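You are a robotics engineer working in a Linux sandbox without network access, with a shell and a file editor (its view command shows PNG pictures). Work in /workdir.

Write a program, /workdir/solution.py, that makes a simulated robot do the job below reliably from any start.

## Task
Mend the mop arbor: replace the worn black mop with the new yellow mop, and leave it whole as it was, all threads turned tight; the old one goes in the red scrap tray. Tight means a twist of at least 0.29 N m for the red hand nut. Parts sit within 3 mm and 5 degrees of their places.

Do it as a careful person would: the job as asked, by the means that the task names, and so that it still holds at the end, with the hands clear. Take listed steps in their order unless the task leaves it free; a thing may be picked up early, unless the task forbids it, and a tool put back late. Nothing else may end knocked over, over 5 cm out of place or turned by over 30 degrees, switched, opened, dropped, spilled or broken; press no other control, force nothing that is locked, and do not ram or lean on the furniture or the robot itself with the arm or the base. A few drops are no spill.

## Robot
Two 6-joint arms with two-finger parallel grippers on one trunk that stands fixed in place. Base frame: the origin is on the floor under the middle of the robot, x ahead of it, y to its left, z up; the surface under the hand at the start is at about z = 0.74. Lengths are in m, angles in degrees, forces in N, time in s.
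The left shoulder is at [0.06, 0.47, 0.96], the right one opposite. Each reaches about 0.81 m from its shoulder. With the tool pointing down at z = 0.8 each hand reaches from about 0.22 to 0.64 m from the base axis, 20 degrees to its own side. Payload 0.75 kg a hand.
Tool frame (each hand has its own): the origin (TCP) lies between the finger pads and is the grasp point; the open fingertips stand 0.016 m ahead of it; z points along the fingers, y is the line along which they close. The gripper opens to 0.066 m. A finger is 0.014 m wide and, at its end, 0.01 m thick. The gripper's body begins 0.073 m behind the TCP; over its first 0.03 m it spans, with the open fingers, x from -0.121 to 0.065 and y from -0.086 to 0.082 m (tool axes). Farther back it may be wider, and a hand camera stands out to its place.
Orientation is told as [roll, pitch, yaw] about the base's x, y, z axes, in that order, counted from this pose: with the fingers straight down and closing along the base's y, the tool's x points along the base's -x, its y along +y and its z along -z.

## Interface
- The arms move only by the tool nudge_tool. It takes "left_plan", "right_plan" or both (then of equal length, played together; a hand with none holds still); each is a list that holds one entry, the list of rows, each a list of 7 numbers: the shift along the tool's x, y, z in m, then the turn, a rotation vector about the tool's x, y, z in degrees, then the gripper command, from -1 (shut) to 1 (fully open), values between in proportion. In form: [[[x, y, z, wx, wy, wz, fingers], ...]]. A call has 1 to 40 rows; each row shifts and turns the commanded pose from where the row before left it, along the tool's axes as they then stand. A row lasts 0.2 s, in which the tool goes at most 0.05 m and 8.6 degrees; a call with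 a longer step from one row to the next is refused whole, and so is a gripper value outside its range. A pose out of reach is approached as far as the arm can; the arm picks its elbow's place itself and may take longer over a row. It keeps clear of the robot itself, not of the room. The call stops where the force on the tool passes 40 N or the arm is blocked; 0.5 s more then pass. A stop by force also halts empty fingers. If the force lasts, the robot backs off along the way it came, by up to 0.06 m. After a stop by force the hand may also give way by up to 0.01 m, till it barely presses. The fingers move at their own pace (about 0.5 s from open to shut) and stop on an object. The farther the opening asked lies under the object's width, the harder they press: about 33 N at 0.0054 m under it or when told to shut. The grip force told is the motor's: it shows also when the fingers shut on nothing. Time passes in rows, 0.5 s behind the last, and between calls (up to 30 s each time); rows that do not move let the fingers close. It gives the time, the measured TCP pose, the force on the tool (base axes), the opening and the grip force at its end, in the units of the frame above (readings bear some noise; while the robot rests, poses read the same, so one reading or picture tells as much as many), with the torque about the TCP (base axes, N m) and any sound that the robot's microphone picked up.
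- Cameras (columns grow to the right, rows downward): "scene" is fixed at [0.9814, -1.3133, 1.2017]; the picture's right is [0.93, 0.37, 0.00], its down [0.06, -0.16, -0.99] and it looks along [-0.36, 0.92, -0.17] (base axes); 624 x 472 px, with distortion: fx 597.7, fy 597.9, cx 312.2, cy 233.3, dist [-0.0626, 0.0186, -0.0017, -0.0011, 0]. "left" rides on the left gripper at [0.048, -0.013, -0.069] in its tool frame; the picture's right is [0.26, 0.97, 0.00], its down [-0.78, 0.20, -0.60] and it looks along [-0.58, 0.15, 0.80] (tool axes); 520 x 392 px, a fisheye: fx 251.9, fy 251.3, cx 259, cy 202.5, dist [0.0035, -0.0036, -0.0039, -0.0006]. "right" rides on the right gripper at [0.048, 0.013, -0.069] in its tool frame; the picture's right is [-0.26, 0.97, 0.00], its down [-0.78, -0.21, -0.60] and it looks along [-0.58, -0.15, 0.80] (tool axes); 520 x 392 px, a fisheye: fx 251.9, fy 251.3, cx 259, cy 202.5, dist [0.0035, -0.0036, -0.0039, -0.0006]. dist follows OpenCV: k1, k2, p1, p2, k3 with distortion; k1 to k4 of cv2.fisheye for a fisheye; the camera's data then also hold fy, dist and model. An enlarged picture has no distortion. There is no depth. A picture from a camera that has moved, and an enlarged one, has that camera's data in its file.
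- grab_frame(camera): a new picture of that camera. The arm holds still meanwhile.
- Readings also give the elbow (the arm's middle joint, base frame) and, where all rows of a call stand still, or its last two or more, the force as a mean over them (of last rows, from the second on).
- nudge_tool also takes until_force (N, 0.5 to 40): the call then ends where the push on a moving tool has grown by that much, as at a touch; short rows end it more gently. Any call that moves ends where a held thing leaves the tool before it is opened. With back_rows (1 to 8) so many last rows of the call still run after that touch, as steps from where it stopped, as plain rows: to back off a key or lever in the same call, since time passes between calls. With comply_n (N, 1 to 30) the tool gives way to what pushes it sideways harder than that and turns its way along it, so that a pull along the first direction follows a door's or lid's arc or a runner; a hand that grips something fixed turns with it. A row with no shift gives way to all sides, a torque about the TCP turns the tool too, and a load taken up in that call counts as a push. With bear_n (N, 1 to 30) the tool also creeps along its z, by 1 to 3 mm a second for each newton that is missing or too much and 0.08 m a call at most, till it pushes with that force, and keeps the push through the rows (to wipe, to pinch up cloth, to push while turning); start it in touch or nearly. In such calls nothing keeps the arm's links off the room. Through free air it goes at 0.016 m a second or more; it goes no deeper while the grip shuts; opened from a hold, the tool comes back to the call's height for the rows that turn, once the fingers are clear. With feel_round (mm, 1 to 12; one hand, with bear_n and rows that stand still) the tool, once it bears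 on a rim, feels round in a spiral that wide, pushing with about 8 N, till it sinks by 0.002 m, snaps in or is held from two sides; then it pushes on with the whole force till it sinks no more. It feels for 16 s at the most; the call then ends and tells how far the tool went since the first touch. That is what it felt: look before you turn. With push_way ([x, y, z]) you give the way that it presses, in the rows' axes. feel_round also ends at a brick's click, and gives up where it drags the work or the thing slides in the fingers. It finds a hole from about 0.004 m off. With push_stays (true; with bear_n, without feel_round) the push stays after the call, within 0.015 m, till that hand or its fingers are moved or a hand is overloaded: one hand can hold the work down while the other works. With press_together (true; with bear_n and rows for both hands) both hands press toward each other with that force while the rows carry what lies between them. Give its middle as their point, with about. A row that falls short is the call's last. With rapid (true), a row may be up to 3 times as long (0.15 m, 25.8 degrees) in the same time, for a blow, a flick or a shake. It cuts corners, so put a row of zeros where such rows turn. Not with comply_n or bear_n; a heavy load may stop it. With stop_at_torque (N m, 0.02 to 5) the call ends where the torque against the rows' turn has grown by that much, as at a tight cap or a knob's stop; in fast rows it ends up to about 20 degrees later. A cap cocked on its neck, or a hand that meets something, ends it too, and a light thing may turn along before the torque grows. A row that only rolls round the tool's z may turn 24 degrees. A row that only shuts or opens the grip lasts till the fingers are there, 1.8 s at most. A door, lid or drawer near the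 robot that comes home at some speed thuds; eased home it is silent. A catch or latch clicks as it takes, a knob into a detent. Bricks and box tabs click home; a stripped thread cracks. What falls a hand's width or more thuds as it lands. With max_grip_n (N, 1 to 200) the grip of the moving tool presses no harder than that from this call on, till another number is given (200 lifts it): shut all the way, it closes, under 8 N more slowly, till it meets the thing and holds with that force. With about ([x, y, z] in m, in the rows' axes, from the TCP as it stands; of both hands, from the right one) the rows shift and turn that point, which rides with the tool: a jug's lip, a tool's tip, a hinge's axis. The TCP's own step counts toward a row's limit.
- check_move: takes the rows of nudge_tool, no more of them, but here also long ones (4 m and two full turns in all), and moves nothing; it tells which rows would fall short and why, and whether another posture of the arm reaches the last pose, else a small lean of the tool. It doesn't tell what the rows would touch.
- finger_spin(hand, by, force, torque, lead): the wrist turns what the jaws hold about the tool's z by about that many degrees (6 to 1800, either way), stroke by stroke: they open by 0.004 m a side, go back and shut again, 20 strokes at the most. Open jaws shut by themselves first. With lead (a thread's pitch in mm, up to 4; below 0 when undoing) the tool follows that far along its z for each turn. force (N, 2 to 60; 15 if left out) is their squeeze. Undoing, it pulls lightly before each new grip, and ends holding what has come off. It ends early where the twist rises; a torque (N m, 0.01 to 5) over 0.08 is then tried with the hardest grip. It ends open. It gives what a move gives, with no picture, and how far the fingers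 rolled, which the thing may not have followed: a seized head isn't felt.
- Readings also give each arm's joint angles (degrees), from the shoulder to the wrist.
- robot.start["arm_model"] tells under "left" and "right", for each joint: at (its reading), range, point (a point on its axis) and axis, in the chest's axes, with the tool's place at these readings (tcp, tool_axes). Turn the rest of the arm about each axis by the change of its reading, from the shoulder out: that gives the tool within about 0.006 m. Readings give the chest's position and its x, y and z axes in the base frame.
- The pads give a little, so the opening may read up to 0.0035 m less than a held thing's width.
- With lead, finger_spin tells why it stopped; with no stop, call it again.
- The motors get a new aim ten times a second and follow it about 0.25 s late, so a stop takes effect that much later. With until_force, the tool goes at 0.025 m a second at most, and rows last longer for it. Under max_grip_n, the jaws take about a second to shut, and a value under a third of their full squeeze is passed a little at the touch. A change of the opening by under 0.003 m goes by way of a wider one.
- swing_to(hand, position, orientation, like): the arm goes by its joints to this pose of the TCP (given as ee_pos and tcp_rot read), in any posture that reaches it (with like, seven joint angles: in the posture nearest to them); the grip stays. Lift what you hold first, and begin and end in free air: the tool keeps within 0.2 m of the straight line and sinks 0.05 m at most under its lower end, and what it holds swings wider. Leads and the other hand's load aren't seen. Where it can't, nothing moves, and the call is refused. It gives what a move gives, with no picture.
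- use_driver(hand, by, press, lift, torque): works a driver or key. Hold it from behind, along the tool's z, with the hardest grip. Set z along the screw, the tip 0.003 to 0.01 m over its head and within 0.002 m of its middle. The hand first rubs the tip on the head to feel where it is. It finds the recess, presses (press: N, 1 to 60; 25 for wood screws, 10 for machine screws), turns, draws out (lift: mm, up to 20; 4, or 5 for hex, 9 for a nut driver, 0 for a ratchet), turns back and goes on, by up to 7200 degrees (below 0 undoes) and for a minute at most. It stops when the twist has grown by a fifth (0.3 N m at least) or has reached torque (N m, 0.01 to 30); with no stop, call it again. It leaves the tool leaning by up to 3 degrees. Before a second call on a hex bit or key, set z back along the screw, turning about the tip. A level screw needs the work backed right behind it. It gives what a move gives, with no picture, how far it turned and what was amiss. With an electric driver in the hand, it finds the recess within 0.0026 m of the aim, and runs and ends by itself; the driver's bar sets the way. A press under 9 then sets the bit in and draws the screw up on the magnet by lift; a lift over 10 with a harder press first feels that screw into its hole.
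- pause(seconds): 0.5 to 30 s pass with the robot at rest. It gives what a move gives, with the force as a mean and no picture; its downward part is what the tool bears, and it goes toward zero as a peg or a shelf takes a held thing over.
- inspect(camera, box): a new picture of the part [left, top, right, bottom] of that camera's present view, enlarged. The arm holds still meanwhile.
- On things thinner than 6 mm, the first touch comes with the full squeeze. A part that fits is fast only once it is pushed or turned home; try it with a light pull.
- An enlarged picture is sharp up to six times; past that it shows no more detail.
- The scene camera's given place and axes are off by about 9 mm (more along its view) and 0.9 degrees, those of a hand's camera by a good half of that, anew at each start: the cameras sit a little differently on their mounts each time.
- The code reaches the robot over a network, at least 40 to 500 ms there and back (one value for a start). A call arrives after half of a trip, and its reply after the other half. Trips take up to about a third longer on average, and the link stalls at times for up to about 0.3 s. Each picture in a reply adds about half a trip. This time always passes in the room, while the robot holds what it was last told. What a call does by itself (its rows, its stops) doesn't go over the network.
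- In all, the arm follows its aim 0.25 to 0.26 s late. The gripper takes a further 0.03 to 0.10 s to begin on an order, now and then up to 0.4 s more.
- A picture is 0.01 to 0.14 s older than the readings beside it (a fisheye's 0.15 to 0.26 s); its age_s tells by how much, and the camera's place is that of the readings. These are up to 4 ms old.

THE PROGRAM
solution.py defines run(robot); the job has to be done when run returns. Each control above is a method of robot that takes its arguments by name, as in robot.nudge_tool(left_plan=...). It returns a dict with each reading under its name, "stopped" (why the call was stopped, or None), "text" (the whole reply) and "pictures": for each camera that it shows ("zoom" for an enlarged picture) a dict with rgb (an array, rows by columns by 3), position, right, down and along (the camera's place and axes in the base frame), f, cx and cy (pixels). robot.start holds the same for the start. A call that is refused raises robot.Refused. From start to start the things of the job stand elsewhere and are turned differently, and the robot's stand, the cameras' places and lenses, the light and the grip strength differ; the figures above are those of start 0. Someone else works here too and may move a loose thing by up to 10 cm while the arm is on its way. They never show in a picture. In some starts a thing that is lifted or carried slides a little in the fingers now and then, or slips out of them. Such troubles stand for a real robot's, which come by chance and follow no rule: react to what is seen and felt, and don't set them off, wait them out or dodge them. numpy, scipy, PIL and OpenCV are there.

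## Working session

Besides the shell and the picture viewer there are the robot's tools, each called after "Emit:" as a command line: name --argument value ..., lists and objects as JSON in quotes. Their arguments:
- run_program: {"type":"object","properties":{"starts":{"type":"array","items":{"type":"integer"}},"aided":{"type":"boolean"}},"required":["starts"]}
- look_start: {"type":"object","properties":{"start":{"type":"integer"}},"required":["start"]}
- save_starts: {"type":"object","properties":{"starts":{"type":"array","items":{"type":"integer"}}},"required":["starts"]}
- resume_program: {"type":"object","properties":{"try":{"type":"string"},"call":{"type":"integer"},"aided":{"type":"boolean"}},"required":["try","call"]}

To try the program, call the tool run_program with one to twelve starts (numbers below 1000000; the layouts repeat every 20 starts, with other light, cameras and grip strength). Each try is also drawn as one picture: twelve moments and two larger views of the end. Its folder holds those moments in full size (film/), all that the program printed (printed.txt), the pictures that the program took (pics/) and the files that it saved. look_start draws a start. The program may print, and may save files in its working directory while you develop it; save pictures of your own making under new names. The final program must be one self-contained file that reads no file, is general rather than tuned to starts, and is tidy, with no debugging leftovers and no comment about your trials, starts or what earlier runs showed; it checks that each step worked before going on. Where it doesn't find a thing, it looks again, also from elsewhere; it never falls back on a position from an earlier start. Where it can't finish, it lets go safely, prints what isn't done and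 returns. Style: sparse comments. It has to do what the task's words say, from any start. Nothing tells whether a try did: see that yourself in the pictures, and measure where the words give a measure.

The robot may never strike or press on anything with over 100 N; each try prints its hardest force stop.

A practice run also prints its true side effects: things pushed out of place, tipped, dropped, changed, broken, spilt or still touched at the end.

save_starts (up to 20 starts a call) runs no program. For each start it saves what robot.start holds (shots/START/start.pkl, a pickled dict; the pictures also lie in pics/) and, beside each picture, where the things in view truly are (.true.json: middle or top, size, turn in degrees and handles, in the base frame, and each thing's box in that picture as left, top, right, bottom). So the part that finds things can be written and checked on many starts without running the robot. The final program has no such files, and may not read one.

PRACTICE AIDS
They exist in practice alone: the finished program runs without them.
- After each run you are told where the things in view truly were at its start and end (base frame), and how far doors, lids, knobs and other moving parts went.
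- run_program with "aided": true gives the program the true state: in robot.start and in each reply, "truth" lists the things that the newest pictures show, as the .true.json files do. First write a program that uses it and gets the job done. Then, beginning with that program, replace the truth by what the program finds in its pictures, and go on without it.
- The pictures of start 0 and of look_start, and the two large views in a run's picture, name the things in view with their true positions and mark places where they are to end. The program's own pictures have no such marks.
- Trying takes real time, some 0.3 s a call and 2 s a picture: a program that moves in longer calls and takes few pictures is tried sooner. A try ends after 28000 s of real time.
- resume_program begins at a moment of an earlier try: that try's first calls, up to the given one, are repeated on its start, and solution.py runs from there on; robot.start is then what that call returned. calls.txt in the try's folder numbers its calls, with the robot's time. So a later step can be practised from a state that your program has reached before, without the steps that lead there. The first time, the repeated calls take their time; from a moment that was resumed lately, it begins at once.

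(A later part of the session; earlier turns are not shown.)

Emit:
run_program --starts '[2011,2012,2013,2014,2015,2016,2017,2018,2019,2020,2021,2022]' --aided false

```text
start 2011: the program ran to its end; ended at 807 s after 553 calls; force stops 0; side effects: none; picture: runs/041_start2011/film.png
truly, at the start (base frame, m): brown arbor mop middle [0.347, 0.176, 0.781], turned -45.0 degrees; new yellow mop middle [0.281, 0.388, 0.751], turned 16.0 degrees; blue arbor mop middle [0.347, 0.176, 0.825], turned -45.0 degrees; white arbor mop middle [0.347, 0.176, 0.847], turned -45.0 degrees; steel clamp flange middle [0.347, 0.176, 0.864], turned -45.0 degrees; brass collar middle [0.347, 0.176, 0.876], turned -45.0 degrees; red hand nut middle [0.347, 0.176, 0.891], turned -45.0 degrees; worn black mop middle [0.347, 0.176, 0.803], turned -45.0 degrees; red scrap tray top [0.587, 0.134, 0.744], turned -45.0 degrees; red scrap tray middle [0.587, 0.134, 0.755], turned -45.0 degrees
truly, at the end (base frame, m): brown arbor mop middle [0.347, 0.176, 0.781], turned -45.0 degrees; new yellow mop middle [0.347, 0.176, 0.803], turned -20.0 degrees; blue arbor mop middle [0.347, 0.177, 0.825], turned 45.0 degrees; white arbor mop middle [0.347, 0.177, 0.847], turned 155.0 degrees; steel clamp flange middle [0.346, 0.176, 0.864], turned -45.0 degrees; brass collar middle [0.347, 0.176, 0.876], turned -45.0 degrees; red hand nut middle [0.347, 0.176, 0.891], turned -173.0 degrees; worn black mop middle [0.587, 0.135, 0.755], turned -32.0 degrees; red scrap tray top [0.587, 0.134, 0.744], turned -45.0 degrees; red scrap tray middle [0.587, 0.134, 0.755], turned -45.0 degrees; leaflet middle [0.654, 0.504, 0.873], turned -46.0 degrees
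The yellow mop is on, the nut is tight and the black mop is in the scrap tray.

start 2012: the program ran to its end; ended at 997 s after 614 calls; force stops 0; side effects: none; picture: runs/041_start2012/film.png
truly, at the start (base frame, m): brown arbor mop middle [0.347, 0.126, 0.781], turned -45.0 degrees; new yellow mop middle [0.31, 0.328, 0.751], turned 111.0 degrees; blue arbor mop middle [0.347, 0.126, 0.825], turned -45.0 degrees; white arbor mop middle [0.347, 0.126, 0.847], turned -45.0 degrees; steel clamp flange middle [0.347, 0.126, 0.864], turned -45.0 degrees; brass collar middle [0.347, 0.126, 0.876], turned -45.0 degrees; red hand nut middle [0.347, 0.126, 0.891], turned -45.0 degrees; worn black mop middle [0.347, 0.126, 0.803], turned -45.0 degrees; red scrap tray top [0.587, 0.084, 0.744], turned -45.0 degrees; leaflet middle [0.636, 0.448, 0.873], turned -42.0 degrees
truly, at the end (base frame, m): brown arbor mop middle [0.347, 0.126, 0.781], turned -45.0 degrees; new yellow mop middle [0.346, 0.126, 0.803], turned 90.0 degrees; blue arbor mop middle [0.347, 0.127, 0.825], turned -76.0 degrees; white arbor mop middle [0.347, 0.126, 0.847], turned -106.0 degrees; steel clamp flange middle [0.346, 0.126, 0.864], turned -56.0 degrees; brass collar middle [0.346, 0.126, 0.876], turned -46.0 degrees; red hand nut middle [0.347, 0.126, 0.891], turned -164.0 degrees; worn black mop middle [0.584, 0.084, 0.755], turned -31.0 degrees; red scrap tray top [0.587, 0.084, 0.744], turned -45.0 degrees; red scrap tray middle [0.587, 0.084, 0.755], turned -45.0 degrees; leaflet middle [0.636, 0.448, 0.873], turned -42.0 degrees
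The yellow mop is on, the nut is tight and the black mop is in the scrap tray.

start 2013: the program ran to its end; ended at 852 s after 555 calls; force stops 0; side effects: none; picture: runs/041_start2013/film.png
truly, at the start (base frame, m): brown arbor mop middle [0.347, 0.176, 0.781], turned -45.0 degrees; new yellow mop middle [0.286, 0.385, 0.751], turned 174.0 degrees; blue arbor mop middle [0.347, 0.176, 0.825], turned -45.0 degrees; white arbor mop middle [0.347, 0.176, 0.847], turned -45.0 degrees; steel clamp flange middle [0.347, 0.176, 0.864], turned -45.0 degrees; brass collar middle [0.347, 0.176, 0.876], turned -45.0 degrees; red hand nut middle [0.347, 0.176, 0.891], turned -45.0 degrees; worn black mop middle [0.347, 0.176, 0.803], turned -45.0 degrees; red scrap tray top [0.587, 0.134, 0.744], turned -45.0 degrees
truly, at the end (base frame, m): brown arbor mop middle [0.347, 0.176, 0.781], turned -45.0 degrees; new yellow mop middle [0.346, 0.176, 0.803], turned 140.0 degrees; blue arbor mop middle [0.346, 0.176, 0.825], turned -45.0 degrees; white arbor mop middle [0.346, 0.176, 0.847], turned -128.0 degrees; steel clamp flange middle [0.346, 0.177, 0.864], turned -41.0 degrees; brass collar middle [0.346, 0.176, 0.876], turned -45.0 degrees; red hand nut middle [0.347, 0.176, 0.891], turned -164.0 degrees; worn black mop middle [0.584, 0.133, 0.755], turned -32.0 degrees; red scrap tray top [0.587, 0.134, 0.744], turned -45.0 degrees; red scrap tray middle [0.587, 0.134, 0.755], turned -45.0 degrees; leaflet middle [0.644, 0.501, 0.873], turned -44.0 degrees
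The yellow mop is on, the nut is tight and the black mop is in the scrap tray.

start 2014: the program ran to its end; ended at 856 s after 556 calls; force stops 0; side effects: none; picture: runs/041_start2014/film.png
truly, at the start (base frame, m): brown arbor mop middle [0.347, 0.126, 0.781], turned -45.0 degrees; new yellow mop middle [0.276, 0.341, 0.751], turned -109.0 degrees; blue arbor mop middle [0.347, 0.126, 0.825], turned -45.0 degrees; white arbor mop middle [0.347, 0.126, 0.847], turned -45.0 degrees; steel clamp flange middle [0.347, 0.126, 0.864], turned -45.0 degrees; brass collar middle [0.347, 0.126, 0.876], turned -45.0 degrees; red hand nut middle [0.347, 0.126, 0.891], turned -45.0 degrees; worn black mop middle [0.347, 0.126, 0.803], turned -45.0 degrees; red scrap tray top [0.587, 0.084, 0.744], turned -45.0 degrees; leaflet middle [0.63, 0.488, 0.873], turned -45.0 degrees; red scrap tray middle [0.587, 0.084, 0.755], turned -45.0 degrees
truly, at the end (base frame, m): brown arbor mop middle [0.346, 0.126, 0.781], turned -45.0 degrees; new yellow mop middle [0.347, 0.126, 0.803], turned -140.0 degrees; blue arbor mop middle [0.347, 0.126, 0.825], turned -45.0 degrees; white arbor mop middle [0.347, 0.125, 0.847], turned -56.0 degrees; steel clamp flange middle [0.347, 0.126, 0.864], turned -44.0 degrees; brass collar middle [0.347, 0.126, 0.876], turned -55.0 degrees; red hand nut middle [0.347, 0.126, 0.891], turned -170.0 degrees; worn black mop middle [0.585, 0.083, 0.755], turned -31.0 degrees; red scrap tray top [0.587, 0.084, 0.744], turned -45.0 degrees; red scrap tray middle [0.587, 0.084, 0.755], turned -45.0 degrees; leaflet middle [0.63, 0.488, 0.873], turned -45.0 degrees
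The yellow mop is on, the nut is tight and the black mop is in the scrap tray.

start 2015: the program ran to its end; ended at 1094 s after 637 calls; force stops 0; side effects: none; picture: runs/041_start2015/film.png
truly, at the start (base frame, m): brown arbor mop middle [0.347, 0.126, 0.781], turned -45.0 degrees; new yellow mop middle [0.328, 0.26, 0.751], turned 165.0 degrees; blue arbor mop middle [0.347, 0.126, 0.825], turned -45.0 degrees; white arbor mop middle [0.347, 0.126, 0.847], turned -45.0 degrees; steel clamp flange middle [0.347, 0.126, 0.864], turned -45.0 degrees; brass collar middle [0.347, 0.126, 0.876], turned -45.0 degrees; red hand nut middle [0.347, 0.126, 0.891], turned -45.0 degrees; worn black mop middle [0.347, 0.126, 0.803], turned -45.0 degrees; red scrap tray top [0.587, 0.084, 0.744], turned -45.0 degrees; leaflet middle [0.667, 0.447, 0.873], turned -45.0 degrees; red scrap tray middle [0.587, 0.084, 0.755], turned -45.0 degrees
truly, at the end (base frame, m): brown arbor mop middle [0.346, 0.126, 0.781], turned -45.0 degrees; new yellow mop middle [0.346, 0.127, 0.803], turned 144.0 degrees; blue arbor mop middle [0.347, 0.126, 0.825], turned 55.0 degrees; white arbor mop middle [0.347, 0.127, 0.847], turned -41.0 degrees; steel clamp flange middle [0.347, 0.127, 0.864], turned -45.0 degrees; brass collar middle [0.346, 0.126, 0.876], turned -55.0 degrees; red hand nut middle [0.347, 0.126, 0.891], turned -162.0 degrees; worn black mop middle [0.586, 0.083, 0.755], turned -32.0 degrees; red scrap tray top [0.587, 0.084, 0.744], turned -45.0 degrees; red scrap tray middle [0.587, 0.084, 0.755], turned -45.0 degrees; leaflet middle [0.667, 0.447, 0.873], turned -45.0 degrees
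The yellow mop is on, the nut is tight and the black mop is in the scrap tray.

start 2016: the program ran to its end; ended at 851 s after 597 calls; force stops 0; side effects: none; picture: runs/041_start2016/film.png
truly, at the start (base frame, m): brown arbor mop middle [0.347, 0.126, 0.781], turned -45.0 degrees; new yellow mop middle [0.353, 0.438, 0.751], turned -81.0 degrees; blue arbor mop middle [0.347, 0.126, 0.825], turned -45.0 degrees; white arbor mop middle [0.347, 0.126, 0.847], turned -45.0 degrees; steel clamp flange middle [0.347, 0.126, 0.864], turned -45.0 degrees; brass collar middle [0.347, 0.126, 0.876], turned -45.0 degrees; red hand nut middle [0.347, 0.126, 0.891], turned -45.0 degrees; worn black mop middle [0.347, 0.126, 0.803], turned -45.0 degrees; red scrap tray top [0.587, 0.084, 0.744], turned -45.0 degrees; leaflet middle [0.668, 0.446, 0.873], turned -44.0 degrees; red scrap tray middle [0.587, 0.084, 0.755], turned -45.0 degrees
truly, at the end (base frame, m): brown arbor mop middle [0.347, 0.126, 0.781], turned -45.0 degrees; new yellow mop middle [0.347, 0.126, 0.803], turned -103.0 degrees; blue arbor mop middle [0.347, 0.127, 0.825], turned -58.0 degrees; white arbor mop middle [0.346, 0.126, 0.847], turned -51.0 degrees; steel clamp flange middle [0.346, 0.126, 0.864], turned -132.0 degrees; brass collar middle [0.346, 0.127, 0.876], turned -35.0 degrees; red hand nut middle [0.347, 0.126, 0.891], turned -163.0 degrees; worn black mop middle [0.582, 0.088, 0.755], turned -31.0 degrees; red scrap tray top [0.587, 0.084, 0.744], turned -45.0 degrees; red scrap tray middle [0.587, 0.084, 0.755], turned -45.0 degrees; leaflet middle [0.668, 0.446, 0.873], turned -44.0 degrees
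The yellow mop is on, the nut is tight and the black mop is in the scrap tray.

start 2017: the program ran to its end; ended at 899 s after 564 calls; force stops 0; side effects: none; picture: runs/041_start2017/film.png
truly, at the start (base frame, m): brown arbor mop middle [0.347, 0.126, 0.781], turned -45.0 degrees; new yellow mop middle [0.305, 0.425, 0.751], turned 166.0 degrees; blue arbor mop middle [0.347, 0.126, 0.825], turned -45.0 degrees; white arbor mop middle [0.347, 0.126, 0.847], turned -45.0 degrees; steel clamp flange middle [0.347, 0.126, 0.864], turned -45.0 degrees; brass collar middle [0.347, 0.126, 0.876], turned -45.0 degrees; red hand nut middle [0.347, 0.126, 0.891], turned -45.0 degrees; worn black mop middle [0.347, 0.126, 0.803], turned -45.0 degrees; red scrap tray top [0.587, 0.084, 0.744], turned -45.0 degrees; leaflet middle [0.657, 0.456, 0.873], turned -47.0 degrees; red scrap tray middle [0.587, 0.084, 0.755], turned -45.0 degrees
truly, at the end (base frame, m): brown arbor mop middle [0.346, 0.126, 0.781], turned -45.0 degrees; new yellow mop middle [0.346, 0.126, 0.803], turned 126.0 degrees; blue arbor mop middle [0.346, 0.126, 0.825], turned -45.0 degrees; white arbor mop middle [0.346, 0.126, 0.847], turned -26.0 degrees; steel clamp flange middle [0.346, 0.126, 0.864], turned -44.0 degrees; brass collar middle [0.347, 0.127, 0.876], turned -45.0 degrees; red hand nut middle [0.347, 0.126, 0.891], turned -170.0 degrees; worn black mop middle [0.584, 0.084, 0.755], turned -31.0 degrees; red scrap tray top [0.587, 0.084, 0.744], turned -45.0 degrees; red scrap tray middle [0.587, 0.084, 0.755], turned -45.0 degrees; leaflet middle [0.657, 0.456, 0.873], turned -47.0 degrees
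The yellow mop is on, the nut is tight and the black mop is in the scrap tray.

start 2018: the program ran to its end; ended at 778 s after 556 calls; force stops 0; side effects: none; picture: runs/041_start2018/film.png
truly, at the start (base frame, m): brown arbor mop middle [0.347, 0.176, 0.781], turned -45.0 degrees; new yellow mop middle [0.328, 0.368, 0.751], turned 140.0 degrees; blue arbor mop middle [0.347, 0.176, 0.825], turned -45.0 degrees; white arbor mop middle [0.347, 0.176, 0.847], turned -45.0 degrees; steel clamp flange middle [0.347, 0.176, 0.864], turned -45.0 degrees; brass collar middle [0.347, 0.176, 0.876], turned -45.0 degrees; red hand nut middle [0.347, 0.176, 0.891], turned -45.0 degrees; worn black mop middle [0.347, 0.176, 0.803], turned -45.0 degrees; red scrap tray top [0.587, 0.134, 0.744], turned -45.0 degrees; leaflet middle [0.667, 0.497, 0.873], turned -45.0 degrees
truly, at the end (base frame, m): brown arbor mop middle [0.346, 0.176, 0.781], turned -45.0 degrees; new yellow mop middle [0.346, 0.176, 0.803], turned 115.0 degrees; blue arbor mop middle [0.347, 0.177, 0.825], turned -45.0 degrees; white arbor mop middle [0.346, 0.176, 0.847], turned -45.0 degrees; steel clamp flange middle [0.347, 0.177, 0.864], turned -54.0 degrees; brass collar middle [0.347, 0.177, 0.876], turned -134.0 degrees; red hand nut middle [0.347, 0.176, 0.891], turned -176.0 degrees; worn black mop middle [0.587, 0.134, 0.755], turned -31.0 degrees; red scrap tray top [0.587, 0.134, 0.744], turned -45.0 degrees; red scrap tray middle [0.587, 0.134, 0.755], turned -45.0 degrees; leaflet middle [0.667, 0.497, 0.873], turned -45.0 degrees
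The yellow mop is on, the nut is tight and the black mop is in the scrap tray.

start 2019: the program ran to its end; ended at 793 s after 573 calls; force stops 0; side effects: none; picture: runs/041_start2019/film.png
truly, at the start (base frame, m): brown arbor mop middle [0.347, 0.126, 0.781], turned -45.0 degrees; new yellow mop middle [0.276, 0.357, 0.751], turned 5.0 degrees; blue arbor mop middle [0.347, 0.126, 0.825], turned -45.0 degrees; white arbor mop middle [0.347, 0.126, 0.847], turned -45.0 degrees; steel clamp flange middle [0.347, 0.126, 0.864], turned -45.0 degrees; brass collar middle [0.347, 0.126, 0.876], turned -45.0 degrees; red hand nut middle [0.347, 0.126, 0.891], turned -45.0 degrees; worn black mop middle [0.347, 0.126, 0.803], turned -45.0 degrees; red scrap tray top [0.587, 0.084, 0.744], turned -45.0 degrees
truly, at the end (base frame, m): brown arbor mop middle [0.347, 0.126, 0.781], turned -45.0 degrees; new yellow mop middle [0.347, 0.126, 0.803], turned -49.0 degrees; blue arbor mop middle [0.347, 0.125, 0.825], turned 35.0 degrees; white arbor mop middle [0.346, 0.127, 0.847], turned -45.0 degrees; steel clamp flange middle [0.347, 0.125, 0.864], turned -125.0 degrees; brass collar middle [0.347, 0.126, 0.876], turned -44.0 degrees; red hand nut middle [0.347, 0.126, 0.891], turned -172.0 degrees; worn black mop middle [0.588, 0.083, 0.755], turned -30.0 degrees; red scrap tray top [0.587, 0.083, 0.744], turned -45.0 degrees; red scrap tray middle [0.587, 0.083, 0.755], turned -45.0 degrees; leaflet middle [0.664, 0.454, 0.873], turned -46.0 degrees
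The yellow mop is on, the nut is tight and the black mop is in the scrap tray.

start 2020: the program ran to its end; ended at 824 s after 579 calls; force stops 0; side effects: none; picture: runs/041_start2020/film.png
truly, at the start (base frame, m): brown arbor mop middle [0.347, 0.126, 0.781], turned -45.0 degrees; new yellow mop middle [0.302, 0.445, 0.751], turned -168.0 degrees; blue arbor mop middle [0.347, 0.126, 0.825], turned -45.0 degrees; white arbor mop middle [0.347, 0.126, 0.847], turned -45.0 degrees; steel clamp flange middle [0.347, 0.126, 0.864], turned -45.0 degrees; brass collar middle [0.347, 0.126, 0.876], turned -45.0 degrees; red hand nut middle [0.347, 0.126, 0.891], turned -45.0 degrees; worn black mop middle [0.347, 0.126, 0.803], turned -45.0 degrees; red scrap tray top [0.587, 0.084, 0.744], turned -45.0 degrees; leaflet middle [0.642, 0.47, 0.873], turned -41.0 degrees
truly, at the end (base frame, m): brown arbor mop middle [0.347, 0.126, 0.781], turned -45.0 degrees; new yellow mop middle [0.346, 0.126, 0.803], turned 57.0 degrees; blue arbor mop middle [0.346, 0.126, 0.825], turned -15.0 degrees; white arbor mop middle [0.346, 0.126, 0.847], turned -65.0 degrees; steel clamp flange middle [0.346, 0.126, 0.864], turned -85.0 degrees; brass collar middle [0.347, 0.126, 0.876], turned -45.0 degrees; red hand nut middle [0.347, 0.126, 0.891], turned -171.0 degrees; worn black mop middle [0.587, 0.084, 0.755], turned -32.0 degrees; red scrap tray top [0.587, 0.084, 0.744], turned -45.0 degrees; red scrap tray middle [0.587, 0.084, 0.755], turned -45.0 degrees; leaflet middle [0.642, 0.47, 0.873], turned -41.0 degrees
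The yellow mop is on, the nut is tight and the black mop is in the scrap tray.

start 2021: the program ran to its end; ended at 809 s after 578 calls; force stops 0; side effects: none; picture: runs/041_start2021/film.png
truly, at the start (base frame, m): brown arbor mop middle [0.347, 0.126, 0.781], turned -45.0 degrees; new yellow mop middle [0.288, 0.3, 0.751], turned 120.0 degrees; blue arbor mop middle [0.347, 0.126, 0.825], turned -45.0 degrees; white arbor mop middle [0.347, 0.126, 0.847], turned -45.0 degrees; steel clamp flange middle [0.347, 0.126, 0.864], turned -45.0 degrees; brass collar middle [0.347, 0.126, 0.876], turned -45.0 degrees; red hand nut middle [0.347, 0.126, 0.891], turned -45.0 degrees; worn black mop middle [0.347, 0.126, 0.803], turned -45.0 degrees; red scrap tray top [0.587, 0.084, 0.744], turned -45.0 degrees
truly, at the end (base frame, m): brown arbor mop middle [0.347, 0.126, 0.781], turned -45.0 degrees; new yellow mop middle [0.347, 0.127, 0.803], turned 86.0 degrees; blue arbor mop middle [0.346, 0.126, 0.825], turned -75.0 degrees; white arbor mop middle [0.346, 0.126, 0.847], turned -44.0 degrees; steel clamp flange middle [0.346, 0.126, 0.864], turned -26.0 degrees; brass collar middle [0.347, 0.127, 0.876], turned -52.0 degrees; red hand nut middle [0.347, 0.126, 0.891], turned -165.0 degrees; worn black mop middle [0.585, 0.085, 0.755], turned -31.0 degrees; red scrap tray top [0.587, 0.084, 0.744], turned -45.0 degrees; red scrap tray middle [0.587, 0.084, 0.755], turned -45.0 degrees; leaflet middle [0.667, 0.459, 0.873], turned -45.0 degrees
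The yellow mop is on, the nut is tight and the black mop is in the scrap tray.

start 2022: the program ran to its end; ended at 799 s after 578 calls; force stops 0; side effects: none; picture: runs/041_start2022/film.png
truly, at the start (base frame, m): brown arbor mop middle [0.347, 0.126, 0.781], turned -45.0 degrees; new yellow mop middle [0.305, 0.416, 0.751], turned -149.0 degrees; blue arbor mop middle [0.347, 0.126, 0.825], turned -45.0 degrees; white arbor mop middle [0.347, 0.126, 0.847], turned -45.0 degrees; steel clamp flange middle [0.347, 0.126, 0.864], turned -45.0 degrees; brass collar middle [0.347, 0.126, 0.876], turned -45.0 degrees; red hand nut middle [0.347, 0.126, 0.891], turned -45.0 degrees; worn black mop middle [0.347, 0.126, 0.803], turned -45.0 degrees; red scrap tray top [0.587, 0.084, 0.744], turned -45.0 degrees; red scrap tray middle [0.587, 0.084, 0.755], turned -45.0 degrees
truly, at the end (base frame, m): brown arbor mop middle [0.347, 0.126, 0.781], turned -45.0 degrees; new yellow mop middle [0.347, 0.126, 0.803], turned 173.0 degrees; blue arbor mop middle [0.346, 0.126, 0.825], turned -64.0 degrees; white arbor mop middle [0.346, 0.127, 0.847], turned -25.0 degrees; steel clamp flange middle [0.346, 0.127, 0.864], turned -55.0 degrees; brass collar middle [0.346, 0.127, 0.876], turned -66.0 degrees; red hand nut middle [0.347, 0.126, 0.891], turned -169.0 degrees; worn black mop middle [0.585, 0.089, 0.755], turned -30.0 degrees; red scrap tray top [0.587, 0.084, 0.744], turned -45.0 degrees; red scrap tray middle [0.587, 0.084, 0.755], turned -45.0 degrees; leaflet middle [0.658, 0.448, 0.873], turned -44.0 degrees
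The yellow mop is on, the nut is tight and the black mop is in the scrap tray.
```

View /workdir/runs/041_start2015/film.png

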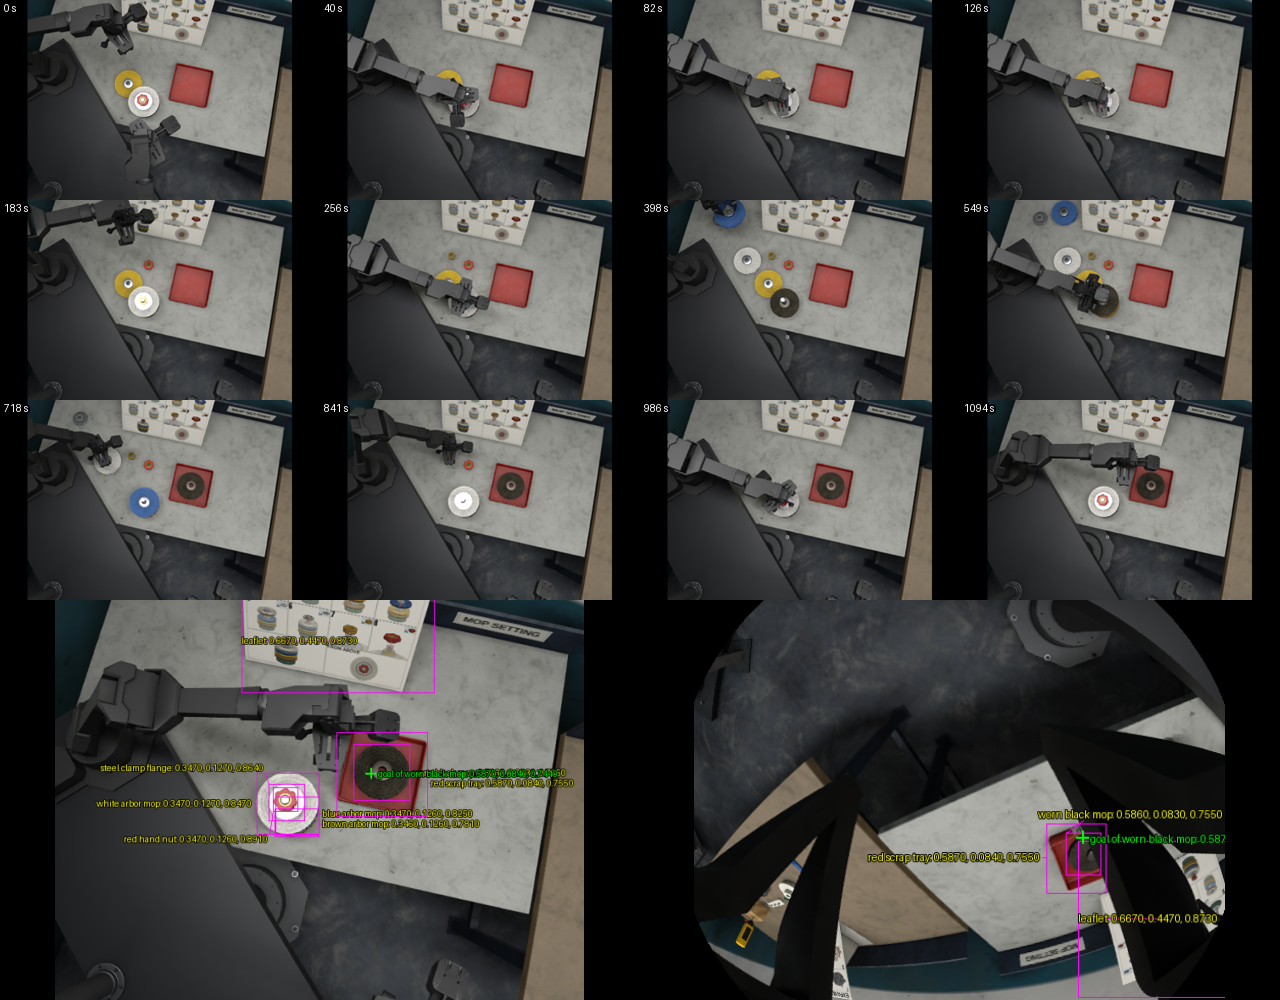

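```bash
cd /workdir/runs; ls 041_start2015 | head; head -c 1500 041_start2015/calls.txt; echo; echo ...; tail -n 25 041_start2015/calls.txt | cut -c1-330; echo; for d in 041_*; do echo $d $(grep -ciE 'thud|left the tool|slip|crack|leaves' $d/calls.txt); done; cat /workdir/dev/rep.py | head -60
```

```text
calls.txt
film
film.png
pics
printed.txt
solution.py
1 2.4 s nudge_tool
2 4.3 s nudge_tool
3 5.4 s nudge_tool
4 5.9 s grab_frame
5 8.7 s nudge_tool
6 9.8 s nudge_tool
7 10.2 s grab_frame
8 14.4 s nudge_tool
9 15.5 s nudge_tool
10 15.9 s grab_frame
11 19.6 s nudge_tool
12 20.8 s nudge_tool
13 21.1 s grab_frame
14 23.9 s nudge_tool
15 25.0 s nudge_tool
16 25.4 s grab_frame
17 28.6 s nudge_tool
18 29.7 s nudge_tool
19 30.1 s grab_frame
20 33.2 s nudge_tool
21 34.3 s nudge_tool
22 34.7 s grab_frame
23 40.2 s nudge_tool
24 41.4 s nudge_tool
25 41.8 s grab_frame
26 45.3 s nudge_tool
27 46.4 s nudge_tool
28 46.8 s grab_frame
29 49.1 s nudge_tool
30 50.1 s nudge_tool
31 50.5 s grab_frame
32 52.4 s nudge_tool
33 53.6 s nudge_tool
34 53.9 s grab_frame
35 64.3 s nudge_tool
36 65.4 s nudge_tool
37 65.8 s grab_frame
38 68.6 s nudge_tool
39 69.7 s nudge_tool
40 70.0 s grab_frame
41 72.2 s nudge_tool
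42 73.7 s nudge_tool
43 75.0 s nudge_tool
44 76.4 s nudge_tool
45 77.4 s nudge_tool
46 77.8 s grab_frame
47 79.7 s nudge_tool
48 82.0 s nudge_tool
49 83.3 s nudge_tool
50 85.1 s nudge_tool
51 88.8 s nudge_tool
52 90.1 s nudge_tool
53 93.9 s nudge_tool
54 95.2 s nudge_tool
55 96.5 s nudge_tool
56 97.8 s nudge_tool
57 99.5 s nudge_tool
58 103.3 s nudge_tool
59 104.4 s nudge_tool
60 106.1 s nudge_tool
61 109.8 s nudge_tool
62 111.1 s nudge_tool
63 112.5 s nudge_tool
64 114.5 s nudge_tool
65 118.2 s nudge_tool
66 119.3 s nudge_tool
67 120.6 s nudge_tool
68 124.3 s nudge_tool
69 125.6 s nudge_tool
70 127.0 s nudge_tool
71 128.3 s nudge_tool
72 129.7 s
...
613 1043.8 s nudge_tool
614 1045.1 s nudge_tool
615 1046.3 s nudge_tool
616 1048.1 s nudge_tool
617 1059.0 s nudge_tool
618 1062.4 s nudge_tool
619 1063.5 s nudge_tool
620 1063.8 s grab_frame
621 1065.3 s nudge_tool
622 1066.4 s nudge_tool
623 1067.8 s nudge_tool
624 1069.4 s nudge_tool
625 1074.6 s nudge_tool
626 1075.7 s nudge_tool
627 1076.1 s grab_frame
628 1080.0 s nudge_tool
629 1082.3 s nudge_tool
630 1083.4 s nudge_tool
631 1083.8 s grab_frame
632 1086.7 s nudge_tool
633 1088.6 s nudge_tool
634 1089.7 s nudge_tool
635 1090.2 s grab_frame
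636 1092.3 s nudge_tool
637 1093.6 s nudge_tool

041_start2011 0
041_start2012 0
041_start2013 0
041_start2014 0
041_start2015 0
041_start2016 0
041_start2017 0
041_start2018 0
041_start2019 0
041_start2020 0
041_start2021 0
041_start2022 0
# replays the pictures of a clean run offline
import sys,glob,json,pickle,cv2,numpy as np,types
src=''.join(open(f'/workdir/dev/{n}.py').read()+'\n\n' for n in ['p0_head','p1_arm','p2_view','p3_cal','p4_map','p5_job'])
VERBOSE=[False]
def note(*a):
    if VERBOSE[0]: print(*a)
note_look=note_send=note_keep=note_frame=note_view=note_arm=lambda *a,**k:None
def note_pose(part,p,g,tag=''):
    note('  see',tag,part.name,p.foot,'tilt %.1f share %.2f tint %.2f'%(p.tilt,p.share,p.tint))
exec(src)
np.set_printoptions(precision=4,suppress=True,linewidth=200)
class Rep:
    def __init__(s,run,n=11):
        st=int(run.split('start')[1]); s.start=pickle.load(open(f'/workdir/shots/{st}/start.pkl','rb'))
        s.job=job=Job(types.SimpleNamespace(start=s.start)); s.arm=arm=job.arm; s.dir=f'/workdir/runs/{run}/pics/'
        v=View(s.start['pictures']['left'],arm); s.mp,s.mr=v.mount_pos,v.mount_rot
        s.names=[int(f.split('/')[-1].split('_')[0]) for f in glob.glob(s.dir+'*_left.png')]; s.names.sort()
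        views=[s.view(k) for k in s.names[1:n+1]]
        arm.offsets,job.mount,table,axis,new=calibrate(arm,views)
        job.white=np.median([v.white for v in views[:5]],0); job.bench=Bench(views,table,axis,new); job.high=table+SHAFT_TOP+0.06
    def view(s,k,gap=0.066):
        p=json.load(open(s.dir+'%03d_left.json'%k)); p['rgb']=cv2.imread(s.dir+'%03d_left.png'%k)[...,::-1].copy(); arm=s.arm
        p['position']=np.array(p['position'])
        R=Rotation.from_matrix(np.stack([p['right'],p['down'],p['along']],1)).as_matrix()@s.mr.T; pos=p['position']-R@s.mp
        arm.read_pos,arm.read_rot,arm.gap=pos,R,gap
        arm.joints=arm.inverse(pos,R,np.radians([-arm.yaw_at(pos),15,85,0,80,arm.roll_at(pos,R)]))
        arm.pos,arm.rot,_=arm.forward(arm.joints+arm.offsets)
        v=View(p,arm); v.place(arm,arm.offsets,s.job.mount); v.mask(); v.white=table_colour(v) if s.job.white is None else s.job.white
        return v
```

```bash
cd /workdir/runs; for d in 041_*; do echo $d pics $(ls $d/pics/*_left.png | wc -l) calls $(wc -l < $d/calls.txt) swing $(grep -c swing $d/calls.txt); done; cat /workdir/dev/mont.py; ls 041_start2015/pics | head -8; cat 041_start2015/pics/$(ls 041_start2015/pics | grep left.json | sed -n 5p); for d in 040_*; do echo $d pics $(ls $d/pics/*_left.png | wc -l) $(grep -ciE 'trouble' $d/out.txt); done
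```

```text
041_start2011 pics 85 calls 553 swing 0
041_start2012 pics 92 calls 614 swing 0
041_start2013 pics 84 calls 555 swing 0
041_start2014 pics 85 calls 556 swing 0
041_start2015 pics 97 calls 637 swing 0
041_start2016 pics 91 calls 597 swing 0
041_start2017 pics 85 calls 564 swing 0
041_start2018 pics 86 calls 556 swing 0
041_start2019 pics 86 calls 573 swing 0
041_start2020 pics 88 calls 579 swing 0
041_start2021 pics 86 calls 578 swing 0
041_start2022 pics 87 calls 578 swing 0
import sys,cv2,numpy as np,os
out,cols,w=sys.argv[1],int(sys.argv[2]),int(sys.argv[3]); fs=sys.argv[4:]
ims=[]
for f in fs:
    i=cv2.imread(f); s=w/max(i.shape[:2]); i=cv2.resize(i,None,fx=s,fy=s,interpolation=cv2.INTER_AREA if s<1 else cv2.INTER_CUBIC)
    cv2.putText(i,os.path.basename(f)[:-4],(3,14),0,0.45,(0,255,255),1); ims.append(i)
h=max(i.shape[0] for i in ims)
ims=[cv2.copyMakeBorder(i,0,h-i.shape[0],0,w-i.shape[1],0) for i in ims]
while len(ims)%cols: ims.append(np.zeros_like(ims[0]))
cv2.imwrite(out,np.vstack([np.hstack(ims[i:i+cols]) for i in range(0,len(ims),cols)]))
000_left.json
000_left.png
000_right.json
000_right.png
000_scene.json
000_scene.png
005_left.json
005_left.png
{"position": [0.2921, 0.2533, 1.0749], "right": [0.4354, 0.8975, 0.0691], "down": [0.7883, -0.4173, 0.4523], "along": [0.4347, -0.1425, -0.8892], "f": 251.9, "cx": 259.0, "cy": 202.5, "fy": 251.3, "dist": [0.0035, -0.0036, -0.0039, -0.0006], "model": "fisheye", "age_s": 0.218}040_start1000 pics 90 1
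040_start1001 pics 86 0
040_start1002 pics 84 0
040_start1003 pics 85 0
040_start1004 pics 85 0
040_start1005 pics 94 1
040_start1006 pics 93 1
040_start1007 pics 85 0
040_start1008 pics 84 0
040_start1009 pics 91 1
040_start1010 pics 91 1
040_start49 pics 87 1
```

```bash
cd /workdir/runs; for s in 2012 2015 2016 2020 2022 2013; do python3 ../dev/mont.py /tmp/m$s.png 11 180 $(ls 041_start$s/pics/*_left.png | tail -n +13); done; ls -la /tmp/m20*.png
```

```text
-rw-r--r-- 1 agent agent 3074695 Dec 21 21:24 /tmp/m2012.png
-rw-r--r-- 1 agent agent 2921332 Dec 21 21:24 /tmp/m2013.png
-rw-r--r-- 1 agent agent 3416852 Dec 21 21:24 /tmp/m2015.png
-rw-r--r-- 1 agent agent 3034530 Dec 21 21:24 /tmp/m2016.png
-rw-r--r-- 1 agent agent 3015519 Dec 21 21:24 /tmp/m2020.png
-rw-r--r-- 1 agent agent 3044268 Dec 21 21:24 /tmp/m2022.png
```

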